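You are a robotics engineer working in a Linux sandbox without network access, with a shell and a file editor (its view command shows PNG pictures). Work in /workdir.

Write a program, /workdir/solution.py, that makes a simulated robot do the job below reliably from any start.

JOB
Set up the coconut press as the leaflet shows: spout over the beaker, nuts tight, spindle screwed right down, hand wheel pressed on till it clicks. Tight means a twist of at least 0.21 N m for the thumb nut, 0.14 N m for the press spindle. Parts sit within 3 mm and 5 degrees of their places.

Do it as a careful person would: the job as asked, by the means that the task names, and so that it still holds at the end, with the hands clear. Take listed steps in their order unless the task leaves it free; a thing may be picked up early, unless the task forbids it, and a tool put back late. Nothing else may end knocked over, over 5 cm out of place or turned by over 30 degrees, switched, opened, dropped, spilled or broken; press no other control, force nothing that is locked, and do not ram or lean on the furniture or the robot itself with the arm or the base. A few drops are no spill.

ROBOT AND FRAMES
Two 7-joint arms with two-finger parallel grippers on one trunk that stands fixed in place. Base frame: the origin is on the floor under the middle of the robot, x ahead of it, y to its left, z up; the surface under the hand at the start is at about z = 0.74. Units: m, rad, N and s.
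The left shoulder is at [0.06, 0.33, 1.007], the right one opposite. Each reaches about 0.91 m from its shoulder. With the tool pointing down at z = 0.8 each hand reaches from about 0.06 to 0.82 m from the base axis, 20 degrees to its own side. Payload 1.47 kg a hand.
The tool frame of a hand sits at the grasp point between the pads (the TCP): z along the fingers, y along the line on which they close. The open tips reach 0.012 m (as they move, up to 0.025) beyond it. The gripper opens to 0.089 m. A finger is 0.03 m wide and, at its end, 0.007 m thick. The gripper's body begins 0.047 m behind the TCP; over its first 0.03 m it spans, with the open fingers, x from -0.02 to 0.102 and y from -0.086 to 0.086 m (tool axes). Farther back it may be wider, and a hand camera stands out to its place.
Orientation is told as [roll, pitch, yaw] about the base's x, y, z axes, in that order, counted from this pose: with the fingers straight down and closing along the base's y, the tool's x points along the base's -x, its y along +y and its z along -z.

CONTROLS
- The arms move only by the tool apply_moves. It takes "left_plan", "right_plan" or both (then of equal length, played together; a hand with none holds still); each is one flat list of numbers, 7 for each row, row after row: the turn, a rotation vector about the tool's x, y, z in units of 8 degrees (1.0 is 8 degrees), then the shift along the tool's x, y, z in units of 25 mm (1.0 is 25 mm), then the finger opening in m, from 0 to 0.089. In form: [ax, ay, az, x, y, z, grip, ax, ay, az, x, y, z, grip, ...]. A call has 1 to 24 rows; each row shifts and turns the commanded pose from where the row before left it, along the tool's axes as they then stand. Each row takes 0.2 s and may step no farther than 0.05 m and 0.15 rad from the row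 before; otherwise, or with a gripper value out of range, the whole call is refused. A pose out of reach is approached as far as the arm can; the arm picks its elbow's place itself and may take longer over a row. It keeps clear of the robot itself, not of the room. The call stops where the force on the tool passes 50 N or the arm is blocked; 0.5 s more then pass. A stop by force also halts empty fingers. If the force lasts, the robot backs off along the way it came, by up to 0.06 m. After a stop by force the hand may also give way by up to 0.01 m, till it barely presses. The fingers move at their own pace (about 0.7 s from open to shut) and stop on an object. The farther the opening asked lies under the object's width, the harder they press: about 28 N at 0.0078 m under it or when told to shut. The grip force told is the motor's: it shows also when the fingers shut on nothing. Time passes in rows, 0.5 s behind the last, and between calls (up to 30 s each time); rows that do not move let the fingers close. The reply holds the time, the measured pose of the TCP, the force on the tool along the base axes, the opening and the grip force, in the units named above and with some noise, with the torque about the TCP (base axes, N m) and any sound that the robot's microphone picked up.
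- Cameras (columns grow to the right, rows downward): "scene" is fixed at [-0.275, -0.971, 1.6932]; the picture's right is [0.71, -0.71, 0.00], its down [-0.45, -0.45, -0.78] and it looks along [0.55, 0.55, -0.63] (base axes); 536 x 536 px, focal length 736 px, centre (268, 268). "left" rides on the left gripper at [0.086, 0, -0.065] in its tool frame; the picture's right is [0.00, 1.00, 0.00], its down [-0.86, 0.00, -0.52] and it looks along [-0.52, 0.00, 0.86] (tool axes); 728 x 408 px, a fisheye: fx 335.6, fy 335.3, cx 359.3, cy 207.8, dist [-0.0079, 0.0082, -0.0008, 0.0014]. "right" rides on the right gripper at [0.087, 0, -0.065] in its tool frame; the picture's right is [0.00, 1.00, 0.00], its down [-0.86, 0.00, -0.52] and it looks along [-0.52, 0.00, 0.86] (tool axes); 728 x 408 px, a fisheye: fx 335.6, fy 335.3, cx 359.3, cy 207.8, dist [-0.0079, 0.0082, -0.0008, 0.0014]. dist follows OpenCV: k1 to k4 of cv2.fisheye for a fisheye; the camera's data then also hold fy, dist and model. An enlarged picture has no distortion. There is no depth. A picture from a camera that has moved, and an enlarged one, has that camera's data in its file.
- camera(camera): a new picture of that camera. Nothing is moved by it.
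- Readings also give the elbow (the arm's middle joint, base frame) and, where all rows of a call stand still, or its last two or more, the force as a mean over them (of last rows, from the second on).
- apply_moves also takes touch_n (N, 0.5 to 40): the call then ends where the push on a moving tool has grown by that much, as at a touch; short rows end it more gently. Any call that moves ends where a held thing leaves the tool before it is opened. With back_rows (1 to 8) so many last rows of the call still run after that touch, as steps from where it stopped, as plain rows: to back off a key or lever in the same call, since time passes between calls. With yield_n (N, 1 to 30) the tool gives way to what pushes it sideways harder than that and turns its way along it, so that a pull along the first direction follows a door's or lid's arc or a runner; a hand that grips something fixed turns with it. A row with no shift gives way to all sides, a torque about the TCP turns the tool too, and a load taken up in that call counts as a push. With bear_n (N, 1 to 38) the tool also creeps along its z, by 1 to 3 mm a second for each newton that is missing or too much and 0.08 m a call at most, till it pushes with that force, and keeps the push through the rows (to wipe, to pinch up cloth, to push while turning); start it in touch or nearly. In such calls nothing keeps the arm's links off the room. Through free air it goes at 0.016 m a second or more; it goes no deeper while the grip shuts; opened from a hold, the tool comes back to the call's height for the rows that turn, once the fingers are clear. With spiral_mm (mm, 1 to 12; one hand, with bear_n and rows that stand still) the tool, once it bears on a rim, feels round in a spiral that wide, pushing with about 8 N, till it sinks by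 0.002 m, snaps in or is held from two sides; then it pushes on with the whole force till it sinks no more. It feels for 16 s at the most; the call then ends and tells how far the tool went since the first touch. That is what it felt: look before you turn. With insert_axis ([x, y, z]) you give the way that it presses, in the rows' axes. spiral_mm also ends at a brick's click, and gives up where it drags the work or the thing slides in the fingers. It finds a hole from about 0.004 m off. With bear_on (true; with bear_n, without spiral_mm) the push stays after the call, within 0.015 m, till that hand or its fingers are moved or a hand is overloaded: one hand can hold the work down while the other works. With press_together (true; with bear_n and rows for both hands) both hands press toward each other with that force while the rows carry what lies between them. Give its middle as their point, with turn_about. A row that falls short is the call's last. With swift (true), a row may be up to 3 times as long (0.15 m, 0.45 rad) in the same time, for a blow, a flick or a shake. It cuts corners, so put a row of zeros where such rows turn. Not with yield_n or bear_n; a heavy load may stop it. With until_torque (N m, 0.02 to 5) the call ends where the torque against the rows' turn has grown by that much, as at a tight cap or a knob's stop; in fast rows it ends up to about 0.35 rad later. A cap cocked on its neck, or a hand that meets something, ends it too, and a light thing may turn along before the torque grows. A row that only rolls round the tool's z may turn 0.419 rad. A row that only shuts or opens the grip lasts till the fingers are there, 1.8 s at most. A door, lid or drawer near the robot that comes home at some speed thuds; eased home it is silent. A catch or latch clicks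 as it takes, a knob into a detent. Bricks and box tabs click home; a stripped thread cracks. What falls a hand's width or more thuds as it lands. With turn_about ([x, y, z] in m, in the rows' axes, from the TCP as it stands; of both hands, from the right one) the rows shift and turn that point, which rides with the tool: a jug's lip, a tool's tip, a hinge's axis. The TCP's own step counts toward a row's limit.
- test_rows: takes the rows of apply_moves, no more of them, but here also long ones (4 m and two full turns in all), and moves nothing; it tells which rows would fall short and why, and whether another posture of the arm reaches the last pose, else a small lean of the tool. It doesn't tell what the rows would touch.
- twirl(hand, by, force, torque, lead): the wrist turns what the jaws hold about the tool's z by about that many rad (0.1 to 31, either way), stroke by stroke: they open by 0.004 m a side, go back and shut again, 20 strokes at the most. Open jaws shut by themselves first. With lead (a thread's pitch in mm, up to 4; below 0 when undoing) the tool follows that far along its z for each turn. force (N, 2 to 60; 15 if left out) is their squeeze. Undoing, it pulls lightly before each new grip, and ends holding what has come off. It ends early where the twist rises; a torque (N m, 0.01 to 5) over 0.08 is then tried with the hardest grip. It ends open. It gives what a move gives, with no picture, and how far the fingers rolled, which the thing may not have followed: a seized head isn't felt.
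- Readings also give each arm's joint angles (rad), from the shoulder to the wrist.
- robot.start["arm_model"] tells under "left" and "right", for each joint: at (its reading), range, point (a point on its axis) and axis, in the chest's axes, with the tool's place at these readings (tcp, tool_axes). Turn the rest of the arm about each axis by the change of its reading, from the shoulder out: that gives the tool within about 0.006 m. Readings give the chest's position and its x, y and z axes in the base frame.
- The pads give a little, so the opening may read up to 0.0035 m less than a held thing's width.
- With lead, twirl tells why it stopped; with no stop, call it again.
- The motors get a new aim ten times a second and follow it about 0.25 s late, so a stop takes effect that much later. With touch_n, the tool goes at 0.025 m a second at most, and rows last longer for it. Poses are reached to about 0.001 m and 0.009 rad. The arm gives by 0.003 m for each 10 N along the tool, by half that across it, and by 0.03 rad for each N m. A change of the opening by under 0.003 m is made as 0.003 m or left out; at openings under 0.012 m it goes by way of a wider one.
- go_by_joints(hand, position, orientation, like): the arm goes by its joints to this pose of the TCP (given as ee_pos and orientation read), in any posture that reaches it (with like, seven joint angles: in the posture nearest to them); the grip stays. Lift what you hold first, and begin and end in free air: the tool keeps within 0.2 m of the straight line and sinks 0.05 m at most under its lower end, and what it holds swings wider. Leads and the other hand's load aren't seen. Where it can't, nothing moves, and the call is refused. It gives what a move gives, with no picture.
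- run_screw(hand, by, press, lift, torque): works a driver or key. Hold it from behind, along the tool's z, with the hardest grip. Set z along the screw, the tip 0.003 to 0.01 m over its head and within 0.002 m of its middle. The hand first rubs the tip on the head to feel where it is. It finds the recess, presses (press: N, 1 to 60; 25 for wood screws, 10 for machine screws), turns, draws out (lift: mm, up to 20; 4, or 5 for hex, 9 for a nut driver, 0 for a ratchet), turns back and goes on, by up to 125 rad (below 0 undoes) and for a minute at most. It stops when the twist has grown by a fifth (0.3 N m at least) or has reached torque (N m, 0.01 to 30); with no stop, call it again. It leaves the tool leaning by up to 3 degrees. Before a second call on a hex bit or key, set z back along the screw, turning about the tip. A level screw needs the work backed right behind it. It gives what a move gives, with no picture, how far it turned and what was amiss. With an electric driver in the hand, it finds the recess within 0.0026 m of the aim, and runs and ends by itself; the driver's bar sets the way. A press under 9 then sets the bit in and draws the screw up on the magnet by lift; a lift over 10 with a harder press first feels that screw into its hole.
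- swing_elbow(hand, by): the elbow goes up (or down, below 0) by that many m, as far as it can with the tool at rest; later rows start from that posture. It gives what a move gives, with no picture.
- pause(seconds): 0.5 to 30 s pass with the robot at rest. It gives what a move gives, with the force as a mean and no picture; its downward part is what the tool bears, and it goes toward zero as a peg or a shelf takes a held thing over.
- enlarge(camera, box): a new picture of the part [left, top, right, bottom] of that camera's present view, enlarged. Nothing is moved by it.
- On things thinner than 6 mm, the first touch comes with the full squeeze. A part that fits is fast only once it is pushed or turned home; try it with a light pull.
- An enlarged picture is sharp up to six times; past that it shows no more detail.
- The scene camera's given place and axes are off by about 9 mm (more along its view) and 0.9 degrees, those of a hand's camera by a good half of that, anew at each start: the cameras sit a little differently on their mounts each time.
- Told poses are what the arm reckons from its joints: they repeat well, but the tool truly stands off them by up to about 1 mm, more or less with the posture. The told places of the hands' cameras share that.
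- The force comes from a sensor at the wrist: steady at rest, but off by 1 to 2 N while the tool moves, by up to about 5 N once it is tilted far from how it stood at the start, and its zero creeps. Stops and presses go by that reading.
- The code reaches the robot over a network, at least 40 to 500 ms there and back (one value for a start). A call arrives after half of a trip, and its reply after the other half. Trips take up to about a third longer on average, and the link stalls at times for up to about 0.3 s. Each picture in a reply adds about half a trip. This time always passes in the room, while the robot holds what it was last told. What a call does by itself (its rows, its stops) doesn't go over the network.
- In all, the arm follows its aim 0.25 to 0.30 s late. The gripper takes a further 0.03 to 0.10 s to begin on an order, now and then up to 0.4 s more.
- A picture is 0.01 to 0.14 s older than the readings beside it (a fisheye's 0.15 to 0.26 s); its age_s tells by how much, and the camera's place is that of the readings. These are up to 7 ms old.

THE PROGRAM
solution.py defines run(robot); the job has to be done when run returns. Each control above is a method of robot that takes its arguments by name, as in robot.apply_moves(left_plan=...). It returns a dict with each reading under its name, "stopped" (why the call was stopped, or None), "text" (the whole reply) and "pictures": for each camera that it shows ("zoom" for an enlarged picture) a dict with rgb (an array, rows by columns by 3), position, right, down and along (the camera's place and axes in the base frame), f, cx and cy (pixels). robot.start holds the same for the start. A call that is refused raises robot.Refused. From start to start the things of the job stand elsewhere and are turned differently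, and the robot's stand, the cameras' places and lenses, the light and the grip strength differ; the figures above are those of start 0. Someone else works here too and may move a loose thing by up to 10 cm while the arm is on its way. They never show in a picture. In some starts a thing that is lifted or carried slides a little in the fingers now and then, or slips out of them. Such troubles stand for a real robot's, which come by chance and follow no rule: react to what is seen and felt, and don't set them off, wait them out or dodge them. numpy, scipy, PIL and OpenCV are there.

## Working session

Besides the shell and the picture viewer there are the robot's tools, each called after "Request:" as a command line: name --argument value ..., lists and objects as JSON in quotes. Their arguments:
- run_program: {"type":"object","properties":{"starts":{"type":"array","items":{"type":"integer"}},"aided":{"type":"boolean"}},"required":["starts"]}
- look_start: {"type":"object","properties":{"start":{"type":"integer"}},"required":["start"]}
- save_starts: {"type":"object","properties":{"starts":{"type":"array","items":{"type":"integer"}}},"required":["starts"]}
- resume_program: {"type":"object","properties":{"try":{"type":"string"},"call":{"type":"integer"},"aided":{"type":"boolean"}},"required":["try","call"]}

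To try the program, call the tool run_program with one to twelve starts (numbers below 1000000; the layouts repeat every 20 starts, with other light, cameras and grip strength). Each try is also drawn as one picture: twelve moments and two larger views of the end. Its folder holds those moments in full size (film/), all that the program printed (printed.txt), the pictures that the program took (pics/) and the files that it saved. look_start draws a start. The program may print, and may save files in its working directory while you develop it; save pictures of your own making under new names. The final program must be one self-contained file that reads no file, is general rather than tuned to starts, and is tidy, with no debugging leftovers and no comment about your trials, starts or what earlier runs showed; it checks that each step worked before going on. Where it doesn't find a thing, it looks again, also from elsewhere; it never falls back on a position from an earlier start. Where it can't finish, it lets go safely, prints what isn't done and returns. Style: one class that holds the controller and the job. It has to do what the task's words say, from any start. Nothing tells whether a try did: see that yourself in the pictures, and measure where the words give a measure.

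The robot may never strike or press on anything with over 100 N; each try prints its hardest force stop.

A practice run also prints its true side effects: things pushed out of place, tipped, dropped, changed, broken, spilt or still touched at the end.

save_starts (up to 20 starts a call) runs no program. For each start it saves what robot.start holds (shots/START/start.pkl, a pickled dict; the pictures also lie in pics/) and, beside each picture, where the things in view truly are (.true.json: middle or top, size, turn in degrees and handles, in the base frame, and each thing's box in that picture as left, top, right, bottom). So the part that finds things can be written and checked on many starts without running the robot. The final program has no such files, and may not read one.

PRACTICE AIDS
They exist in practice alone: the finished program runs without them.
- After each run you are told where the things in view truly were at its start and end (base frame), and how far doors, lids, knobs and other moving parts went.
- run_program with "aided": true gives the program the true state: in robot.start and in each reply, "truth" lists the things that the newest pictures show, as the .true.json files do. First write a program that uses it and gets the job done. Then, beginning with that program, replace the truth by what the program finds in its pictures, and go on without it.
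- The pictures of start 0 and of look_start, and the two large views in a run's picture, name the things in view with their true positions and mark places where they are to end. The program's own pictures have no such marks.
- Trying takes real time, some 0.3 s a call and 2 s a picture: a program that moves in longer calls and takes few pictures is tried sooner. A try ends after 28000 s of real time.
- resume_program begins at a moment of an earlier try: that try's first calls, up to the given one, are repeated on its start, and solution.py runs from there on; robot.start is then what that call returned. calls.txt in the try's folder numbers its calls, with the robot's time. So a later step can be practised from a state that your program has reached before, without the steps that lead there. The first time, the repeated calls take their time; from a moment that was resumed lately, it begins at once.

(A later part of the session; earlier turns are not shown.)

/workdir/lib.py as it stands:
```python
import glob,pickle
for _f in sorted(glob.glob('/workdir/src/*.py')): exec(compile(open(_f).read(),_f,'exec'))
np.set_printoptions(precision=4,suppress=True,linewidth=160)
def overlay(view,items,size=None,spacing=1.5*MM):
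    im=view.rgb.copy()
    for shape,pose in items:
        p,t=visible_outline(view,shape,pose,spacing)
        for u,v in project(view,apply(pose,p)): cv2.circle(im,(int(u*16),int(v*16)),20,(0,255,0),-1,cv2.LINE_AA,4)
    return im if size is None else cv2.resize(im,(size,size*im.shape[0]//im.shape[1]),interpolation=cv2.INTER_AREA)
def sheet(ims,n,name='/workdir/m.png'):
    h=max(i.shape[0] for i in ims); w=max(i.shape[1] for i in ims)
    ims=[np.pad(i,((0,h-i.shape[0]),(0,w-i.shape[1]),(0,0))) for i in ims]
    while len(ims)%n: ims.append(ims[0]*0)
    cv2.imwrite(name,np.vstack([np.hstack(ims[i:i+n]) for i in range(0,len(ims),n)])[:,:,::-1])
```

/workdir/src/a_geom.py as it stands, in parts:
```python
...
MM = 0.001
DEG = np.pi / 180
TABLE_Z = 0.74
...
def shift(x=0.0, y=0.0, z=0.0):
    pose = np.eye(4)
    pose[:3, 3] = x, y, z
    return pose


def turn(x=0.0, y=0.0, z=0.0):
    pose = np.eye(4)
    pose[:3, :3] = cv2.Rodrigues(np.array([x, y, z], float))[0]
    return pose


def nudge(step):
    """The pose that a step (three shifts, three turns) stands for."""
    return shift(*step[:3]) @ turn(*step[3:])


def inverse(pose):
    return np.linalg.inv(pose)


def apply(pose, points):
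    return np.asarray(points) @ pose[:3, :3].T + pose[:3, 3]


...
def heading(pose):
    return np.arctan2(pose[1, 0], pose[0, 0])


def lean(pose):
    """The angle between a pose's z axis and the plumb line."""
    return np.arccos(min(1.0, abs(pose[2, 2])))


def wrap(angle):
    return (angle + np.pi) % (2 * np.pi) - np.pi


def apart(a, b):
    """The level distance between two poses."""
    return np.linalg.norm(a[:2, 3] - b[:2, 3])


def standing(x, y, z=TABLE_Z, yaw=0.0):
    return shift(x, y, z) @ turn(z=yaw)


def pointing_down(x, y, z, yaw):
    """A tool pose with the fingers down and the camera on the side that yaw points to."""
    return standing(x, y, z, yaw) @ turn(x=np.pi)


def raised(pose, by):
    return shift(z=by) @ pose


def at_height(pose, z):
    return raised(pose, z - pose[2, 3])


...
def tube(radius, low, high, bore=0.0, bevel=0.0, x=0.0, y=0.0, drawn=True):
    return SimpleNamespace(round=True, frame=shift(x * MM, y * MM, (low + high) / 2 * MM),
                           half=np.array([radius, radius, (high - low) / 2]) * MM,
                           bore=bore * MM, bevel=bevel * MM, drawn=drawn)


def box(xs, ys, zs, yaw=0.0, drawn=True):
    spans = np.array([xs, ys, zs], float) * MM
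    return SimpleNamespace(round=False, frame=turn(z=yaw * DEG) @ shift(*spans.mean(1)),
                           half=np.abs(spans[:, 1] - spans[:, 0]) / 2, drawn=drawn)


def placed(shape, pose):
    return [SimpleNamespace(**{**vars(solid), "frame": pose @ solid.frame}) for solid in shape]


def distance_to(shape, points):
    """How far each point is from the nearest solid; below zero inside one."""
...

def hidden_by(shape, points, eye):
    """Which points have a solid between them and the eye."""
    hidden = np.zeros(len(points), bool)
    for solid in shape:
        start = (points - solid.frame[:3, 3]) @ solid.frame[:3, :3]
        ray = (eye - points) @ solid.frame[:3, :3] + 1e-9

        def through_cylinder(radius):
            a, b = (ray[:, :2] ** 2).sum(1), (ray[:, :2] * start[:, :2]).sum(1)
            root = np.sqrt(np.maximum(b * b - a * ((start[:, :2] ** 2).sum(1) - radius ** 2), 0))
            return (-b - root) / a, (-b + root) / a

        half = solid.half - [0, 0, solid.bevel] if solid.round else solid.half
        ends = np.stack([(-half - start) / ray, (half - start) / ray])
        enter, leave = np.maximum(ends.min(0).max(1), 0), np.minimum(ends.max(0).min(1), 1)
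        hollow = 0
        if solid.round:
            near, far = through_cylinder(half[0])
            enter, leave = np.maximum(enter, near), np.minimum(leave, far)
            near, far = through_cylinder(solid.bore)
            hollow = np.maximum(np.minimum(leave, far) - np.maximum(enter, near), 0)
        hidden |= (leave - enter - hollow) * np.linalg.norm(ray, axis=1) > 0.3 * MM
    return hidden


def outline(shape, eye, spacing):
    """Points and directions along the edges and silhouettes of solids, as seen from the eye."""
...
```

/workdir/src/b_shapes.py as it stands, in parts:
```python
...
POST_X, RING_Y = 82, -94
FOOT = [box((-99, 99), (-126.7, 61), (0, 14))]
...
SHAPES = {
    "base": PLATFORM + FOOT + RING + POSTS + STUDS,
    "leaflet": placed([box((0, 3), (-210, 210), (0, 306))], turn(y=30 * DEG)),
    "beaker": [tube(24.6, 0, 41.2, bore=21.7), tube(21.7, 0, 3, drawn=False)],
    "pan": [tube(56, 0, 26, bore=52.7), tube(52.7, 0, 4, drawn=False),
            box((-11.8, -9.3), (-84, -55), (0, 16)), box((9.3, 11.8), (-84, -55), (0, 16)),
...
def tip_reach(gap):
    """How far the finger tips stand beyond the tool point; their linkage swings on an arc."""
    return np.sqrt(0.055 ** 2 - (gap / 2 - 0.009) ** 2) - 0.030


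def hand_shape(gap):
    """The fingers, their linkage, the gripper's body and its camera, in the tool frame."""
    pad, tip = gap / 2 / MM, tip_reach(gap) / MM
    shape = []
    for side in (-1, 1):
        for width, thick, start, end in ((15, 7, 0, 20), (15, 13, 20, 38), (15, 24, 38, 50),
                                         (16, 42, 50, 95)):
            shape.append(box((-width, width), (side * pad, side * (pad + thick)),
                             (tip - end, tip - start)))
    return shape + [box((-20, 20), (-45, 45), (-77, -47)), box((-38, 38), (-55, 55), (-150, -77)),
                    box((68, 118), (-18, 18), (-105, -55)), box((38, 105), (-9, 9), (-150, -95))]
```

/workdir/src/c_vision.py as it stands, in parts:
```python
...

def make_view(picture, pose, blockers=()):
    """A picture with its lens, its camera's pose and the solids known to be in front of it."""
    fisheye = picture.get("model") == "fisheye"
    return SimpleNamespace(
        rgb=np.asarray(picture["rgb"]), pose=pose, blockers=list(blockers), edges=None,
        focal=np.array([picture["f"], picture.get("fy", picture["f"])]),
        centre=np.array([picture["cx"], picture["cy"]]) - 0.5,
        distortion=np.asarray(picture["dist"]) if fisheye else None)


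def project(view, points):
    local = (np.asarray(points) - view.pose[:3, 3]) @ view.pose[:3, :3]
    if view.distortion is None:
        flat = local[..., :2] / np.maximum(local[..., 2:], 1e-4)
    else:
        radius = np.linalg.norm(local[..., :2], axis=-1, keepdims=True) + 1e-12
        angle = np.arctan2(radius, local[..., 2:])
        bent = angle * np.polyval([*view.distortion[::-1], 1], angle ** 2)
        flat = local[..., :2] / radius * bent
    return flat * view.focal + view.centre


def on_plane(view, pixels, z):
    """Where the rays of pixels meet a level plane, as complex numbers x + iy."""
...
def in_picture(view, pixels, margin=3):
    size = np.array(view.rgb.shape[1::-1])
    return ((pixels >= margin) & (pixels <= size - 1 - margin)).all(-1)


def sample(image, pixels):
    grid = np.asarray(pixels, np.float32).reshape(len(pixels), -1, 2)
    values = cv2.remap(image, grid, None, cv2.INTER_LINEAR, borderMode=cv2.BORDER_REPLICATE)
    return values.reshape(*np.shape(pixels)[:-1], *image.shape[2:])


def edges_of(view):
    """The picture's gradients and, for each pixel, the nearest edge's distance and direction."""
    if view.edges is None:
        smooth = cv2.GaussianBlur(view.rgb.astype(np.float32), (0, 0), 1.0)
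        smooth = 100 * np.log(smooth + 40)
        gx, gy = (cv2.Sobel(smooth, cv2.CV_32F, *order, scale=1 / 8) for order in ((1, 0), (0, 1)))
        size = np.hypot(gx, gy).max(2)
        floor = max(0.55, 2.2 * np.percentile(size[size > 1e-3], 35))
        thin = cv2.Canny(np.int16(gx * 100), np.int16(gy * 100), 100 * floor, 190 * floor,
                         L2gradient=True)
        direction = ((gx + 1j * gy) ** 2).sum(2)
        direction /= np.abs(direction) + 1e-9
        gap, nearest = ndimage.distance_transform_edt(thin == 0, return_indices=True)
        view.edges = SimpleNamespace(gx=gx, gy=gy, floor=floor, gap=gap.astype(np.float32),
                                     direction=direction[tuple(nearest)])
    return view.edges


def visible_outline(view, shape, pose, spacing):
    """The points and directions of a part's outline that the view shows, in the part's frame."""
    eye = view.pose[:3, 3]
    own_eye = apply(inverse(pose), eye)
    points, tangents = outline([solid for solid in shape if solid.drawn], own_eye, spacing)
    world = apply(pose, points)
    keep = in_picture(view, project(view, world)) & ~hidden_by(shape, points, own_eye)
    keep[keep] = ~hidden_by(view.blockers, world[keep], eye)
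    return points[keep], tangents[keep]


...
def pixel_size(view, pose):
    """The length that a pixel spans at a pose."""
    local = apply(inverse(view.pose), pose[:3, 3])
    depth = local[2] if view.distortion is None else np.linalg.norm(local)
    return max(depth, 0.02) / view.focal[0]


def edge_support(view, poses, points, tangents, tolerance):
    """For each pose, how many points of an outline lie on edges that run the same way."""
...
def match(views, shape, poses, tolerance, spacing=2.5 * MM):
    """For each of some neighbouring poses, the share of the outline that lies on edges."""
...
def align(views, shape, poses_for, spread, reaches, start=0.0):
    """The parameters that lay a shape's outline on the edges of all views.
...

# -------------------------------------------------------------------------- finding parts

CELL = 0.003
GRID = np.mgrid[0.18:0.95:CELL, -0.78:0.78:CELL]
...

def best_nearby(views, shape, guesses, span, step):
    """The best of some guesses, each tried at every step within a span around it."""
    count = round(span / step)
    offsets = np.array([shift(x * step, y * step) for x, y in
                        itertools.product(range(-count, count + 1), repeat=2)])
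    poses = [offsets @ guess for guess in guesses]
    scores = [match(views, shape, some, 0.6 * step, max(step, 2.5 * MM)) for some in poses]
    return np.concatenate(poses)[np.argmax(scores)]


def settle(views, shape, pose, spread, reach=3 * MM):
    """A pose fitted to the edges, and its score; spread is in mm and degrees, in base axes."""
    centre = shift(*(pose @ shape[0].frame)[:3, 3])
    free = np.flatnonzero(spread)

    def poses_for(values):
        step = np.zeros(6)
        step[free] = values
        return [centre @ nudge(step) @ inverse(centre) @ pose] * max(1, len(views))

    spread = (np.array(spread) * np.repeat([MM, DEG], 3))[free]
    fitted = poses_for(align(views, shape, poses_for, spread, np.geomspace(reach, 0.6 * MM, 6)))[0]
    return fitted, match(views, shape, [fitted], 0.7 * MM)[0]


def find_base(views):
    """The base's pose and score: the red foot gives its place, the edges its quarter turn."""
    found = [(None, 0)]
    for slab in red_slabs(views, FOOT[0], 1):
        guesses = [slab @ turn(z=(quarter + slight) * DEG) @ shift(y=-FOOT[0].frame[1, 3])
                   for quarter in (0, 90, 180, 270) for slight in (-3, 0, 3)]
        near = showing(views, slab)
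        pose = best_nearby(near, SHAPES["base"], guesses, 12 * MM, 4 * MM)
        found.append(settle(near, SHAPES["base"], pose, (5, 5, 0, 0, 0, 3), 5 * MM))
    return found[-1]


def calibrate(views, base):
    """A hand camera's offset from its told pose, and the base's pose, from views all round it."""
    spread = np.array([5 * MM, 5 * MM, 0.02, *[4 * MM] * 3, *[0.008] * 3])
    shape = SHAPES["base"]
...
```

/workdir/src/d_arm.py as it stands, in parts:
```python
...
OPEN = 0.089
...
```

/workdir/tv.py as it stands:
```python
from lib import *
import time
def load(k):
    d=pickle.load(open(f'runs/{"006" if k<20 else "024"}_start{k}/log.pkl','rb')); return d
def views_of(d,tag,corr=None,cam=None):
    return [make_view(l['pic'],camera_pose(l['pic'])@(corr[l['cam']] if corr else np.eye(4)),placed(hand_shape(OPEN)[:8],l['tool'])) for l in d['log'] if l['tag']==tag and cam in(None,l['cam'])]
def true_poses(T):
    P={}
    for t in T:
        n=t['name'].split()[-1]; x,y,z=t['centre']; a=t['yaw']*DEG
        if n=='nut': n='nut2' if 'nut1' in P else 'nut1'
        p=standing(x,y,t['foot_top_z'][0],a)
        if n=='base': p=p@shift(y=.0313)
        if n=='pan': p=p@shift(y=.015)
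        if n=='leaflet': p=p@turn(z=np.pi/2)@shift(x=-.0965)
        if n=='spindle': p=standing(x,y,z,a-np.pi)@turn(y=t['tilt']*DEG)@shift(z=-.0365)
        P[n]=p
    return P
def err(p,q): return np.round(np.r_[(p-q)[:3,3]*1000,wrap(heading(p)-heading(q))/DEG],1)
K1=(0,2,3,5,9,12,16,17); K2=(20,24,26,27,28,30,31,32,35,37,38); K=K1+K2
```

```bash
cd /workdir && cp -r src src_ctx2 && python3 - <<'E'
import re
# ---------------- geometry
s=open('src/a_geom.py').read()
s=s.replace('''def placed(shape, pose):''','''def rod(start, end, radius):
    """A tube between two points."""
    length = np.linalg.norm(end - start)
    x, y, z = (end - start) / length
    return placed([tube(radius, 0, length / MM)],
                  standing(*start, np.arctan2(y, x)) @ turn(y=np.arccos(z)))


def placed(shape, pose):''')
s+='''

def edge_points(shape, spacing=6 * MM):
    return outline(shape, np.zeros(3), spacing)[0]


def clearance(shape, others, enough=0.03):
    """The least distance between two sets of solids, counted up to enough."""
    def near(some, rest):
        gaps = distance_to(rest, np.reshape([solid.frame[:3, 3] for solid in some], (-1, 3)))
        return [solid for solid, gap in zip(some, gaps)
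                if gap < enough + np.linalg.norm(solid.half)]

    others = near(others, shape)
    shape = near(shape, others)
    return min(distance_to(a, edge_points(b)).min(initial=enough)
               for a, b in ((shape, others), (others, shape)))
'''
s=s.replace('''def hidden_by(shape, points, eye):''','''def lowest(shape):
    return min(solid.frame[2, 3] - np.abs(solid.frame[2, :3]) @ solid.half for solid in shape)


def hidden_by(shape, points, eye):''')
open('src/a_geom.py','w').write(s)

# ---------------- shapes
s=open('src/b_shapes.py').read()
s=s[:s.index('def hand_shape')]+'''def fingers(gap):
    """The four solids of the pads and the four of their linkage, in the tool frame."""
    pad, tip = gap / 2 / MM, tip_reach(gap) / MM
    return [box((-width, width), (side * pad, side * (pad + thick)), (tip - end, tip - start))
            for width, thick, start, end in
            ((15, 7, 0, 20), (15, 13, 20, 38), (15, 24, 38, 50), (16, 42, 50, 95))
            for side in (-1, 1)]


GRIPPER = [box((-20, 20), (-45, 45), (-77, -47)), box((-38, 38), (-55, 55), (-150, -77)),
           box((68, 118), (-18, 18), (-105, -55)), box((38, 105), (-9, 9), (-150, -95)),
           tube(50, -300, -150)]


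def grasps(height, width, opening, squeeze, release=None, pitches=(0, 12, -12, 20, -20),
           frames=(np.eye(4),), cost=0.0):
    """Ways to hold a part, with the finger tips down to a height on a frame's z axis."""
    return [SimpleNamespace(
        pose=frame @ pointing_down(0, 0, height * MM, 0) @ turn(y=pitch * DEG)
        @ shift(x=pitch / 3 * MM, z=-tip_reach(width * MM)),
        width=width * MM, opening=opening * MM, squeeze=squeeze * MM,
        release=(release or opening) * MM, cost=cost + abs(pitch - pitches[0]) / 20)
        for pitch in pitches for frame in frames]


def part(parent, seat, free, ways, spins=24, thread=None):
    """Where a part goes in its parent, how far above that it is free, and how it is held."""
    return SimpleNamespace(
        parent=parent, seat=shift(*np.multiply(seat, MM)), free=free * MM, grasps=ways,
        spins=[turn(z=2 * np.pi * index / spins) for index in range(spins)], thread=thread)


def thread(pitch, travel, torque, ways):
    return SimpleNamespace(pitch=pitch * MM, travel=travel * MM, torque=torque, grasps=ways)


def on_wall(radius, yaws):
    return [turn(z=yaw * DEG) @ standing(0, radius * MM, 0, flip)
            for yaw in yaws for flip in (0, np.pi)]


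def beside_head(tilt, yaw):
    return shift(z=51 * MM) @ turn(y=-tilt * DEG) @ turn(z=yaw * DEG)


NUT_GRASPS = grasps(5, 29.6, 50, 0, 40)
HEAD_GRASPS = grasps(44, 26.6, 45, 0, 40)
SPINDLE_GRASPS = [*grasps(-9.5, 26.6, 42, 0, pitches=(26, 0, -20), frames=[beside_head(81, 180)]),
                  *HEAD_GRASPS[:1],
                  *grasps(7.8, 18, 32, 0, pitches=(0,), cost=3,
                          frames=[beside_head(90, 90), beside_head(90, -90)])]
PARTS = {
    "beaker": part("base", (0, RING_Y, 14), 15, grasps(16, 49.6, 72, 45, 62)),
    "pan": part("base", (0, 0, 66), 18,
                grasps(8, 4.4, 25, 0, 18, frames=on_wall(54.3, (0, 90, -90))), spins=1),
    "basket": part("pan", (0, 0, 4), 30, grasps(37, 5.6, 25, 0, frames=on_wall(41, (0,)))),
    "cake": part("basket", (0, 0, 0), 72, grasps(37, 50, 75, 47.5, 58.5, pitches=(0,))),
    "plate": part("basket", (0, 0, 48), 24, grasps(18, 23.3, 50, 0, 35)),
    "bar": part("base", (0, 0, 162), 44, grasps(4.5, 31.8, 55, 0), spins=2),
    **{name: part("base", (x, 0, 185.3), 20, NUT_GRASPS,
                  thread=thread(1.25, 7.3, 0.21, NUT_GRASPS))
       for name, x in (("first nut", POST_X), ("second nut", -POST_X))},
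    "spindle": part("bar", (0, 0, 14.5), 17, SPINDLE_GRASPS,
                    thread=thread(4, 20.2, 0.14, HEAD_GRASPS)),
    "wheel": part("bar", (0, 0, 54.5), 22, grasps(17, 55.1, 75, 0)),
}


def kind(name):
    return name.split()[-1]
'''
open('src/b_shapes.py','w').write(s)

# ---------------- vision
s=open('src/c_vision.py').read()
s=s[:s.index('\n\n# -------------------------------------------------------------------------- finding parts')]
a=s.index('def edges_of(view):'); b=s.index('def visible_outline')
s=s[:a]+s[b:]
s=s.replace('''def make_view(picture''','''def find_edges(rgb):
    """A picture's gradients and, for each pixel, the nearest edge's distance and direction."""
    smooth = 100 * np.log(cv2.GaussianBlur(np.float32(rgb), (0, 0), 1.0) + 40)
    gx, gy = (cv2.Sobel(smooth, cv2.CV_32F, *order, scale=1 / 8) for order in ((1, 0), (0, 1)))
    size = np.hypot(gx, gy).max(2)
    floor = max(0.55, 2.2 * np.percentile(size[size > 1e-3], 35))
    thin = cv2.Canny(np.int16(gx * 100), np.int16(gy * 100), 100 * floor, 190 * floor,
                     L2gradient=True)
    direction = ((gx + 1j * gy) ** 2).sum(2)
    direction /= np.abs(direction) + 1e-9
    gap, nearest = ndimage.distance_transform_edt(thin == 0, return_indices=True)
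    return SimpleNamespace(gx=gx, gy=gy, floor=floor, gap=np.float32(gap),
                           direction=direction[tuple(nearest)])


def make_view(picture''')
s=s.replace('''        rgb=np.asarray(picture["rgb"]), pose=pose, blockers=list(blockers), edges=None,
''','''        rgb=np.asarray(picture["rgb"]), edges=find_edges(picture["rgb"]),
        pose=pose, blockers=list(blockers),
''')
s=s.replace('''def project(view, points):''','''def behind(views, solids):
    return [SimpleNamespace(**{**vars(view), "blockers": view.blockers + solids})
            for view in views]


def project(view, points):''')
s=s.replace('edges_of(view)','view.edges')
s=s.rstrip('\n')+'''


def best_nearby(views, shape, guesses, span, step):
    """The best of some guesses, each tried at every step within a span around it."""
    count = round(span / step)
    offsets = np.array([shift(x * step, y * step) for x, y in
                        itertools.product(range(-count, count + 1), repeat=2)])
    poses = [offsets @ guess for guess in guesses]
    scores = [match(views, shape, some, 0.6 * step, max(step, 2.5 * MM)) for some in poses]
    return np.concatenate(poses)[np.argmax(scores)]


def settle(views, shape, pose, spread, reach=3 * MM):
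    """A pose fitted to the edges, and its score; spread is in mm and degrees, in base axes."""
    centre = shift(*(pose @ shape[0].frame)[:3, 3])
    free = np.flatnonzero(spread)

    def poses_for(values):
        step = np.zeros(6)
        step[free] = values
        return [centre @ nudge(step) @ inverse(centre) @ pose] * max(1, len(views))

    spread = (np.array(spread) * np.repeat([MM, DEG], 3))[free]
    fitted = poses_for(align(views, shape, poses_for, spread, np.geomspace(reach, 0.6 * MM, 6)))[0]
    return fitted, match(views, shape, [fitted], 0.7 * MM)[0]


def settle_in_hand(view, shape, tool, hold):
    """A held part's pose in the tool frame, and its score: it may have slid and swivelled."""
    pads = shift(z=15 * MM)

    def poses_for(values):
        return [tool @ pads @ nudge(values[:6]) @ inverse(pads) @ hold @ turn(z=values[6])]

    def fit(start):
        spread = [5 * MM, 1 * MM, 5 * MM, 0.01, 0.1, 0.01, 0.02]
        pose = poses_for(align([view], shape, poses_for, spread,
                               np.geomspace(2.5 * MM, 0.5 * MM, 7), start))[0]
        return inverse(tool) @ pose, match([view], shape, [pose], 0.7 * MM)[0]

    slides = np.array([[x * MM, 0, z * MM, 0, pitch * DEG, 0, 0] for x in range(-8, 9, 2)
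                       for z in range(-12, 13, 2) for pitch in range(-15, 16, 3)])
    scores = match([view], shape, [poses_for(slide)[0] for slide in slides], 1.2 * MM)
    kept, slid = fit(np.zeros(7)), fit(slides[scores.argmax()])
    return slid if slid[1] > 1.08 * kept[1] else kept


def calibrate(views, base):
    """A hand camera's offset from its told pose, and the base's pose, from views all round it."""
    spread = np.array([5 * MM, 5 * MM, 0.02, *[4 * MM] * 3, *[0.008] * 3])
    shape = SHAPES["base"]

    def poses_for(values):
        return [view.pose @ inverse(view.pose @ nudge(values[3:])) @ base
                @ standing(*values[:2], 0, values[2]) for view in views]

    def score(values):
        return np.mean([match([view], shape, [pose], 0.7 * MM)
                        for view, pose in zip(views, poses_for(values))])

    def misses(values):
        offsets = (poses_for(values * spread) - seen)[:, :3, 3]
        return np.r_[(offsets / [MM, MM, 6 * MM]).ravel(), values]

    heights = [raised(base, z * MM) for z in (-10, 0, 10)]
    seen = np.array([best_nearby([view], shape, heights, 20 * MM, 2 * MM) for view in views])
    rough = least_squares(misses, np.zeros(9)).x * spread
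    fits = [align(views, shape, poses_for, spread, np.geomspace(reach, 0.6 * MM, 8), rough)
            for reach in (2.5 * MM, 5 * MM)]
    best = max(fits, key=score)
    return nudge(best[3:]), base @ standing(*best[:2], 0, best[2]), score(best)


# -------------------------------------------------------------------------- finding parts

CELL = 0.003
GRID = np.mgrid[0.18:0.95:CELL, -0.78:0.78:CELL]
COLOURS = {
    "red": lambda hue, rich, light: (np.cos(hue - 2 * DEG) > 0.96) & (rich > 0.38),
    "teal": lambda hue, rich, light: (np.cos(hue - 180 * DEG) > 0.8) & (rich > 0.35),
    "brass": lambda hue, rich, light: (np.cos(hue - 45 * DEG) > 0.92) & (rich > 0.28),
    "black": lambda hue, rich, light: (light < 0.6) & (rich < 0.45),
    "pale": lambda hue, rich, light: (light > 0.6) & (rich < 0.35),
}
PAINT = {"bar": "red", "beaker": "teal", "nut": "brass", "wheel": "black", "cake": "pale"}
YAWS = {"pan": range(0, 360, 6), "holder": range(0, 90, 6), "dish": range(0, 90, 3),
        "bar": (-2, 0, 2)}
LEVEL = (3, 3, 0, 0, 0, 3)


def colour_mask(view, colour):
    smooth = cv2.GaussianBlur(np.float32(view.rgb), (0, 0), 1.0) + 3
    hue, rich, light = cv2.split(cv2.cvtColor(smooth, cv2.COLOR_RGB2HSV))
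    return np.float32(COLOURS[colour](hue * DEG, rich, light / np.percentile(light, 75)))


def silhouette(view, solids):
    mask = np.zeros(view.rgb.shape[:2], np.uint8)
    for solid in solids:
        pixels = project(view, edge_points([solid]))
        if in_picture(view, pixels).any():
            cv2.fillConvexPoly(mask, cv2.convexHull(np.int32(pixels.clip(-5000, 5000))), 1)
    return mask


def showing(views, pose):
    """The three nearest of the views that have a place in their picture."""
    views = [view for view in views if in_picture(view, project(view, pose[:3, 3]))]
    return sorted(views, key=lambda view: pixel_size(view, pose))[:3]


def table_map(views, images, height):
    """The views' images, laid on the grid at a height above the table and blended."""
    points = np.c_[GRID[0].ravel(), GRID[1].ravel(), np.full(GRID[0].size, TABLE_Z + height)]
    total, weights = 0, 0.02
    for view, image in zip(views, images):
        eye, pixels = view.pose[:3, 3], project(view, points).reshape(*GRID[0].shape, 2)
        steep = ((eye[2] - TABLE_Z) / np.linalg.norm(points - eye, axis=1)) ** 8
        free = sample(cv2.dilate(silhouette(view, view.blockers), np.ones((5, 5))), pixels) == 0
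        weight = steep.reshape(free.shape) * in_picture(view, pixels) * free
        total, weights = total + weight * sample(image, pixels), weights + weight
    return np.float32(total / weights)


def peaks_of(scores, count):
    cells = np.argwhere((scores == ndimage.maximum_filter(scores, 9)) & (scores > 1e-3))
    return sorted(map(tuple, cells), key=lambda cell: -scores[cell])[:count]


def patches_like(table, shape, yaws, count):
    """The poses at which a map is high within a shape's level section and low around it."""
    offsets = np.mgrid[-55:56, -55:56, 0:1].reshape(3, -1).T * CELL
    scores = []
    for yaw in yaws:
        beyond = distance_to(placed(shape, turn(z=yaw * DEG)), offsets).reshape(111, 111)
        inside, border = beyond < 0, (beyond > CELL) & (beyond < 0.02)
        scores.append(cv2.filter2D(table, -1, inside / inside.sum() - border / border.sum(),
                                   borderType=cv2.BORDER_CONSTANT))
    best = np.argmax(scores, 0)
    return [standing(GRID[0][cell], GRID[1][cell], yaw=yaws[best[cell]] * DEG)
            for cell in peaks_of(np.max(scores, 0), count)]


def red_slabs(views, slab, count):
    """Likely poses, but for half turns, of a red box that lies on the table."""
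    red = table_map(views, [colour_mask(view, "red") for view in views], 2 * slab.half[2])
    return patches_like(red, placed([slab], inverse(slab.frame)), range(0, 180, 3), count)


def lying(place, height=11.5, tilt=81):
    """The pose of the spindle with its middle at a height over a place on the table."""
    return place @ shift(z=height * MM) @ turn(y=tilt * DEG) @ shift(z=-36.5 * MM)


def glittering_spots(views, count):
    """Likely places of the lying spindle: it is full of fine detail, unlike the table."""
    detail = []
    for view in views:
        edges = view.edges
        bend = cv2.Sobel(edges.gx.mean(2), -1, 1, 0) + cv2.Sobel(edges.gy.mean(2), -1, 0, 1)
        blur = MM * view.focal[0] / (view.pose[2, 3] - TABLE_Z)
        sharp = cv2.GaussianBlur(np.float32(np.abs(bend) > 8 * edges.floor), (0, 0), blur)
        detail.append(np.minimum(1.5 * sharp, 1))
    busy = table_map(views, detail, 12 * MM)
    long_lines = np.maximum(*[cv2.morphologyEx(cv2.dilate(busy, None), cv2.MORPH_OPEN,
                                               np.ones(size)) for size in ((1, 35), (35, 1))])
    plain = placed([*SHAPES["spindle"][:2], tube(7, 0, 43)], lying(np.eye(4), 0, 90))
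    return patches_like(np.maximum(busy - long_lines, 0), plain, range(0, 360, 10), count)


def ring_centres(views, shape, height, count):
    """Likely poses of a round part: every edge votes for the centres of the rims it may be on."""
    votes = np.zeros(GRID[0].shape)
    for view in views:
        rows, columns = np.nonzero((view.edges.gap == 0) & (silhouette(view, view.blockers) == 0))
        along = 1j * np.sqrt(view.edges.direction[rows, columns])
        pixels = np.c_[columns, rows]
        for solid in [solid for solid in shape[:2] if solid.round and solid.drawn]:
            z = TABLE_Z + height + solid.frame[2, 3] + solid.half[2] - solid.bevel / 2
            points = on_plane(view, pixels, z)
            steps = on_plane(view, pixels + np.c_[along.real, along.imag], z) - points + 1e-12
            for radius, side in itertools.product(
                    {solid.half[0] - solid.bevel / 2, solid.bore} - {0}, (1j, -1j)):
                centres = points + side * radius * steps / np.abs(steps)
                cells = np.rint((np.c_[centres.real, centres.imag] - GRID[:, 0, 0]) / CELL)
                cells = cells[((cells >= 0) & (cells < votes.shape)).all(1)]
                np.add.at(votes, tuple(cells.astype(int).T), 1)
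    around = ndimage.gaussian_filter(votes, 4)
    scores = (ndimage.gaussian_filter(votes, 0.8) - around) / np.sqrt(around + 1)
    return [standing(GRID[0][cell], GRID[1][cell], TABLE_Z + height)
            for cell in peaks_of(scores, count)]


def find_base(views):
    """The base's pose and score: the red foot gives its place, the edges its quarter turn."""
    found = [(None, 0)]
    for slab in red_slabs(views, FOOT[0], 1):
        guesses = [slab @ turn(z=(quarter + slight) * DEG) @ shift(y=-FOOT[0].frame[1, 3])
                   for quarter in (0, 90, 180, 270) for slight in (-3, 0, 3)]
        near = showing(views, slab)
        pose = best_nearby(near, SHAPES["base"], guesses, 12 * MM, 4 * MM)
        found.append(settle(near, SHAPES["base"], pose, LEVEL, 5 * MM))
    return found[-1]


def find_leaflet(views):
    """The pose of the leaflet's board, which faces the robot from the back of the table."""
    points, tangents = outline(SHAPES["leaflet"], np.zeros(3), 25 * MM)

    def best(poses):
        support = sum(edge_support(view, np.array(poses), points, tangents, 3 * MM)
                      for view in views)
        return poses[support.argmax()]

    rough = best([standing(x, y, yaw=yaw * DEG) for x in np.arange(0.5, 0.9, 0.006)
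                  for y in np.arange(-0.3, 0.31, 0.1) for yaw in np.arange(-24, 25, 1.5)])
    return best([rough @ standing(x * MM, y * MM, 0, yaw * DEG) for y in range(-300, 301, 4)
                 for x in (-4, 0, 4) for yaw in (-1, 0, 1)])


def find_standing(views, what):
    """The pose and score of the likeliest thing of a kind that stands on the table."""
    shape, found = SHAPES[what], [(None, 0)]
    guesses = (red_slabs(views, shape[1], 2) if what == "bar" else
               ring_centres(views, shape, 4 * MM * (what == "cake"), 6))
    for guess in guesses:
        near = showing(views, guess)
        if not near or distance_to(near[0].blockers, apply(guess, [[0, 0, 8 * MM]])) < 8 * MM:
            continue
        turned = [guess @ turn(z=yaw * DEG) for yaw in YAWS.get(what, [0])]
        pose, score = settle(near, shape, best_nearby(near, shape, turned, 4 * MM, 2 * MM), LEVEL)
        if what in PAINT:
            area = silhouette(near[0], placed(shape, pose))
            score *= min(1, 0.4 + 2 * cv2.mean(colour_mask(near[0], PAINT[what]), area)[0])
        found.append((pose, score))
    return max(found, key=lambda fit: fit[1])


def find_spindle(views):
    """The lying spindle's pose and score in enlarged views; either end may lie on something."""
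    shape, found = SHAPES["spindle"], [(None, 0)]
    for spot in glittering_spots(views, 1):
        for flip in (0, 180):
            guesses = [lying(spot @ turn(z=(flip + yaw) * DEG), *rest) for yaw in range(-9, 10, 3)
                       for rest in ((11.5, 81), (16, 74), (13.5, 88))]
            pose = best_nearby(views, shape, guesses, 7 * MM, MM)
            found.append(settle(views, shape, pose, (2, 2, 0.3, 1, 1, 2), 1.5 * MM))
    return max(found, key=lambda fit: fit[1])
'''
open('src/c_vision.py','w').write(s)
s=open('tv.py').read().replace('hand_shape(OPEN)[:8]','fingers(OPEN)'); open('tv.py','w').write(s)
E
cat > tv2.py <<'E'
from tv import *
import sys
C=pickle.load(open('corr.pkl','rb'))
for k in K[int(sys.argv[1])::2]:
    d=load(k); T=true_poses(d['truth']); V=views_of(d,'survey',C[k]); Z=views_of(d,'spindle',C[k]); t=time.time()
    B,s=find_base(views_of(d,'survey')); o=f"{k} base {apart(B,T['base'])*1000:.0f}/{wrap(heading(B)-heading(T['base']))/DEG:.0f}"
    P={'base':T['base']}; P['leaflet']=find_leaflet(V); o+=f" leaf {apart(P['leaflet'],T['leaflet'])*1000:.0f}"
    sol=lambda:sum([placed(SHAPES[kind(n)],p) for n,p in P.items()],[])
    for n in('bar','pan','basket','plate','wheel','beaker','cake','1 nut','2 nut','holder'):
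        P[n],s=find_standing(behind(V,sol()),kind(n))
        e=min(apart(P[n],T[m]) for m in T if m.startswith(kind(n)))
        o+=f" {kind(n)[:4]} {s:.2f}:{e*1000:.0f}"+(f"/{wrap((heading(P[n])-heading(T[n]))*(4 if n=='holder' else 1))/DEG/(4 if n=='holder' else 1):.0f}" if n in('pan','holder') else '')
    g=at_height(P['cake'],TABLE_Z)
    P['dish']=best_nearby(showing(behind(V,sol()),g),SHAPES['dish'],[g@turn(z=y*DEG) for y in YAWS['dish']],6*MM,3*MM)
    o+=f" dish {wrap((heading(P['dish'])-heading(T['dish']))*4)/DEG/4:.0f}"
    c=T['spindle']@shift(z=.0365)
    o+=f" spot {apart(glittering_spots(behind(V,sol()),3)[0],c)*1000:.0f} t{time.time()-t:.0f}"
    for z in Z:
        p,s=find_spindle(behind([z],sol())); o+=f" {s:.2f}:{np.linalg.norm((p@shift(z=.0365)-c)[:3,3])*1000:.0f}/{lean(p)/DEG:.0f}"
    print(o,f"t{time.time()-t:.0f}",flush=True)
E
export OMP_NUM_THREADS=1; python3 tv2.py 0 > o0 & python3 tv2.py 1 > o1; wait; cat o0 o1
```

```text
0 base 2/0 leaf 1 bar 0.69:1 pan 0.48:1/-0 bask 0.61:1 plat 0.56:2 whee 0.71:2 beak 0.53:1 cake 0.51:0 nut 0.61:1 nut 0.57:1 hold 0.46:2/1 dish -2 spot 7 t40 t40
3 base 1/-0 leaf 2 bar 0.62:1 pan 0.51:0/1 bask 0.58:1 plat 0.63:1 whee 0.68:0 beak 0.55:0 cake 0.54:1 nut 0.62:1 nut 0.60:1 hold 0.64:0/-0 dish -1 spot 2 t37 t37
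9 base 5/0 leaf 2 bar 0.60:1 pan 0.44:1/0 bask 0.60:1 plat 0.63:1 whee 0.65:1 beak 0.52:1 cake 0.59:1 nut 0.61:1 nut 0.55:2 hold 0.60:1/-0 dish 0 spot 3 t36 t36
16 base 4/0 leaf 3 bar 0.59:2 pan 0.46:1/2 bask 0.52:3 plat 0.68:1 whee 0.63:1 beak 0.56:1 cake 0.48:1 nut 0.66:0 nut 0.58:1 hold 0.64:1/-0 dish -0 spot 2 t35 t35
20 base 4/0 leaf 1 bar 0.68:1 pan 0.46:1/-0 bask 0.61:1 plat 0.54:2 whee 0.71:1 beak 0.50:1 cake 0.48:2 nut 0.62:1 nut 0.61:1 hold 0.46:2/0 dish 1 spot 7 t39 0.16:15/73 0.30:0/74 0.43:1/75 t48
26 base 2/2 leaf 4 bar 0.63:1 pan 0.46:1/1 bask 0.57:2 plat 0.70:1 whee 0.69:1 beak 0.55:0 cake 0.55:1 nut 0.60:0 nut 0.58:1 hold 0.59:1/0 dish 0 spot 2 t38 0.31:1/81 0.34:1/81 0.36:1/82 t48
28 base 7/0 leaf 2 bar 0.69:1 pan 0.51:1/-0 bask 0.67:1 plat 0.60:0 whee 0.69:0 beak 0.58:2 cake 0.58:1 nut 0.62:1 nut 0.62:1 hold 0.60:0/0 dish 1 spot 2 t34 0.20:4/74 0.35:1/82 0.24:6/73 t44
31 base 5/0 leaf 8 bar 0.68:1 pan 0.54:0/-0 bask 0.60:1 plat 0.58:2 whee 0.72:1 beak 0.57:0 cake 0.50:0 nut 0.62:1 nut 0.60:1 hold 0.67:1/0 dish -1 spot 1 t41 0.29:2/82 0.37:1/82 0.27:1/81 t51
35 base 3/-1 leaf 4 bar 0.68:1 pan 0.49:0/-3 bask 0.54:1 plat 0.70:1 whee 0.72:1 beak 0.57:1 cake 0.54:2 nut 0.63:1 nut 0.56:1 hold 0.66:1/-0 dish -1 spot 2 t41 0.36:1/86 0.30:4/74 0.33:1/82 t51
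38 base 8/0 leaf 3 bar 0.59:3 pan 0.45:1/-3 bask 0.58:2 plat 0.66:1 whee 0.61:1 beak 0.49:2 cake 0.49:1 nut 0.49:1 nut 0.48:1 hold 0.63:1/-1 dish 1 spot 0 t35 0.35:1/82 0.40:1/82 0.34:1/80 t44
2 base 4/-0 leaf 2 bar 0.65:0 pan 0.49:1/1 bask 0.59:1 plat 0.65:1 whee 0.73:1 beak 0.57:1 cake 0.51:1 nut 0.67:1 nut 0.60:1 hold 0.59:1/-0 dish 2 spot 1 t37 t37
5 base 4/0 leaf 3 bar 0.59:2 pan 0.47:1/-2 bask 0.59:1 plat 0.61:1 whee 0.66:2 beak 0.50:0 cake 0.49:1 nut 0.53:2 nut 0.53:3 hold 0.55:2/0 dish 0 spot 3 t42 t42
12 base 2/-0 leaf 2 bar 0.66:1 pan 0.49:1/-2 bask 0.60:1 plat 0.69:0 whee 0.65:1 beak 0.53:1 cake 0.53:0 nut 0.61:1 nut 0.59:1 hold 0.47:0/0 dish 1 spot 4 t37 t37
17 base 8/0 leaf 3 bar 0.64:1 pan 0.48:2/0 bask 0.57:1 plat 0.55:3 whee 0.68:1 beak 0.51:4 cake 0.47:4 nut 0.62:1 nut 0.55:2 hold 0.56:1/-0 dish -0 spot 4 t38 t38
24 base 14/0 leaf 4 bar 0.69:1 pan 0.49:1/0 bask 0.63:1 plat 0.60:1 whee 0.65:1 beak 0.58:1 cake 0.54:2 nut 0.60:1 nut 0.55:1 hold 0.61:1/0 dish 1 spot 3 t35 0.30:4/74 0.36:1/81 0.30:1/82 t45
27 base 3/-0 leaf 10 bar 0.56:1 pan 0.45:1/-1 bask 0.65:1 plat 0.62:1 whee 0.61:1 beak 0.46:2 cake 0.48:1 nut 0.59:1 nut 0.55:1 hold 0.64:1/0 dish -1 spot 1 t33 0.31:1/81 0.41:1/81 0.28:5/74 t43
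30 base 5/2 leaf 2 bar 0.62:1 pan 0.48:1/1 bask 0.61:1 plat 0.65:1 whee 0.63:1 beak 0.53:0 cake 0.48:1 nut 0.60:1 nut 0.60:1 hold 0.65:0/-0 dish -0 spot 3 t39 0.26:1/82 0.37:1/82 0.19:2/87 t49
32 base 7/1 leaf 2 bar 0.66:1 pan 0.47:1/-1 bask 0.57:2 plat 0.67:1 whee 0.65:1 beak 0.45:1 cake 0.48:1 nut 0.59:1 nut 0.57:1 hold 0.47:1/-0 dish 1 spot 5 t39 0.40:1/75 0.35:1/74 0.47:2/75 t49
37 base 3/-0 leaf 3 bar 0.65:1 pan 0.53:1/-0 bask 0.62:1 plat 0.58:1 whee 0.71:1 beak 0.55:2 cake 0.44:1 nut 0.59:0 nut 0.55:1 hold 0.60:1/-0 dish 0 spot 7 t32 0.23:3/90 0.43:1/88 0.25:2/89 t42
```

```bash
cd /workdir && cat > tv5.py <<'E'
from tv import *
import sys
C=pickle.load(open('corr.pkl','rb'))
def find_spindle(views):
    shape, found = SHAPES["spindle"], [(None, 0)]
    for spot in glittering_spots(views, 1):
        for flip,rest in itertools.product((0, 180),((11.5, 81), (16, 74), (13.5, 88))):
            guesses = [lying(spot @ turn(z=(flip + yaw) * DEG), *rest) for yaw in range(-9, 10, 3)]
            pose = best_nearby(views, shape, guesses, 7 * MM, MM)
            found.append(settle(views, shape, pose, (2, 2, 0, 0, 0, 2), 1.5 * MM))
    return sorted(found, key=lambda fit: -fit[1])
if sys.argv[1]=='1':
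    SHAPES['spindle']=[tube(13.5, 42, 60, bevel=1.5), tube(4.8, 59, 73, bevel=1),tube(5.5, 0, 43, bevel=1), *[tube(6.5, z, z + 2) for z in np.arange(5, 41, 10)]]
for k in K2:
    d=load(k); T=true_poses(d['truth']); Z=views_of(d,'spindle',C[k]); t=time.time()
    sol=sum([placed(SHAPES[n.rstrip('12')],T[n]) for n in T if n.rstrip('12') in SHAPES and n!='spindle'],[])
    c=T['spindle']@shift(z=.0365); o=f'{k}'
    for z in [[z] for z in Z]+[Z[:2],Z[1:],Z[::2]]:
        F=find_spindle(behind(z,sol)); p,s=F[0]; o+=f" | {s:.2f}({F[1][1]:.2f}):{np.linalg.norm((p@shift(z=.0365)-c)[:3,3])*1000:.0f}/{lean(p)/DEG:.0f}"
    print(o,f"t{time.time()-t:.0f}",flush=True)
E
export OMP_NUM_THREADS=1; python3 tv5.py 0 > o0 & python3 tv5.py 1 > o1; wait; cat o0 o1
```

```text
20 | 0.15(0.14):15/74 | 0.29(0.25):0/74 | 0.42(0.25):1/74 | 0.31(0.21):0/74 | 0.37(0.21):1/74 | 0.38(0.21):1/74 t38
24 | 0.36(0.31):2/81 | 0.35(0.27):1/81 | 0.30(0.23):1/81 | 0.30(0.26):1/81 | 0.27(0.24):2/81 | 0.26(0.20):2/81 t37
26 | 0.30(0.27):1/81 | 0.34(0.30):1/81 | 0.35(0.21):1/81 | 0.24(0.23):2/88 | 0.32(0.26):1/81 | 0.30(0.20):1/81 t38
27 | 0.31(0.25):1/81 | 0.41(0.31):1/81 | 0.28(0.27):5/74 | 0.36(0.26):1/81 | 0.35(0.27):1/81 | 0.32(0.27):1/81 t39
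28 | 0.22(0.20):2/81 | 0.35(0.24):1/81 | 0.31(0.24):1/81 | 0.25(0.16):1/81 | 0.30(0.18):1/81 | 0.21(0.20):2/81 t37
30 | 0.26(0.19):1/81 | 0.36(0.24):1/81 | 0.21(0.20):4/74 | 0.25(0.20):1/81 | 0.28(0.18):1/81 | 0.16(0.14):1/81 t37
31 | 0.27(0.22):2/81 | 0.36(0.26):1/81 | 0.27(0.23):1/81 | 0.26(0.20):1/81 | 0.31(0.22):1/81 | 0.22(0.18):1/81 t37
32 | 0.40(0.32):1/74 | 0.35(0.27):1/74 | 0.46(0.31):2/74 | 0.37(0.22):1/74 | 0.36(0.20):1/74 | 0.41(0.26):1/74 t36
35 | 0.41(0.32):1/81 | 0.30(0.29):4/74 | 0.33(0.26):1/81 | 0.33(0.25):1/81 | 0.30(0.25):1/81 | 0.37(0.24):1/81 t33
37 | 0.25(0.22):2/81 | 0.43(0.19):1/88 | 0.28(0.24):1/88 | 0.33(0.21):1/88 | 0.33(0.22):1/88 | 0.28(0.23):1/88 t36
38 | 0.33(0.26):1/81 | 0.39(0.25):2/81 | 0.33(0.28):1/81 | 0.37(0.22):1/81 | 0.29(0.24):1/81 | 0.28(0.26):1/81 t37
20 | 0.14(0.12):15/74 | 0.33(0.23):1/74 | 0.37(0.25):1/74 | 0.28(0.17):0/74 | 0.36(0.20):1/74 | 0.19(0.19):2/74 t27
24 | 0.30(0.29):1/81 | 0.35(0.32):2/81 | 0.29(0.24):1/81 | 0.29(0.26):2/81 | 0.26(0.26):2/88 | 0.29(0.22):1/81 t27
26 | 0.29(0.25):1/81 | 0.28(0.28):1/81 | 0.29(0.26):1/81 | 0.24(0.24):2/88 | 0.27(0.25):1/81 | 0.24(0.22):1/81 t27
27 | 0.36(0.32):4/74 | 0.34(0.30):1/81 | 0.31(0.29):5/74 | 0.33(0.27):1/81 | 0.32(0.25):1/81 | 0.29(0.26):1/81 t29
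28 | 0.25(0.22):2/81 | 0.33(0.27):1/81 | 0.29(0.27):1/81 | 0.24(0.21):2/81 | 0.27(0.20):1/81 | 0.23(0.16):2/81 t27
30 | 0.26(0.19):1/81 | 0.31(0.24):1/81 | 0.22(0.22):2/88 | 0.24(0.20):1/81 | 0.24(0.20):1/81 | 0.20(0.19):1/81 t27
31 | 0.26(0.23):2/81 | 0.28(0.23):1/81 | 0.24(0.22):2/81 | 0.24(0.20):1/81 | 0.26(0.21):1/81 | 0.23(0.21):1/81 t29
32 | 0.28(0.24):5/81 | 0.35(0.22):1/74 | 0.38(0.29):2/74 | 0.31(0.21):1/74 | 0.31(0.19):1/74 | 0.29(0.22):1/74 t27
35 | 0.23(0.23):2/88 | 0.31(0.31):4/74 | 0.27(0.25):5/74 | 0.26(0.26):4/74 | 0.26(0.24):1/81 | 0.28(0.21):1/81 t27
37 | 0.24(0.23):1/88 | 0.22(0.21):3/74 | 0.28(0.20):1/88 | 0.24(0.19):1/88 | 0.23(0.18):2/88 | 0.24(0.21):2/88 t27
38 | 0.28(0.25):1/81 | 0.27(0.26):1/81 | 0.27(0.24):2/88 | 0.27(0.20):1/81 | 0.23(0.22):1/81 | 0.23(0.23):2/88 t25
```

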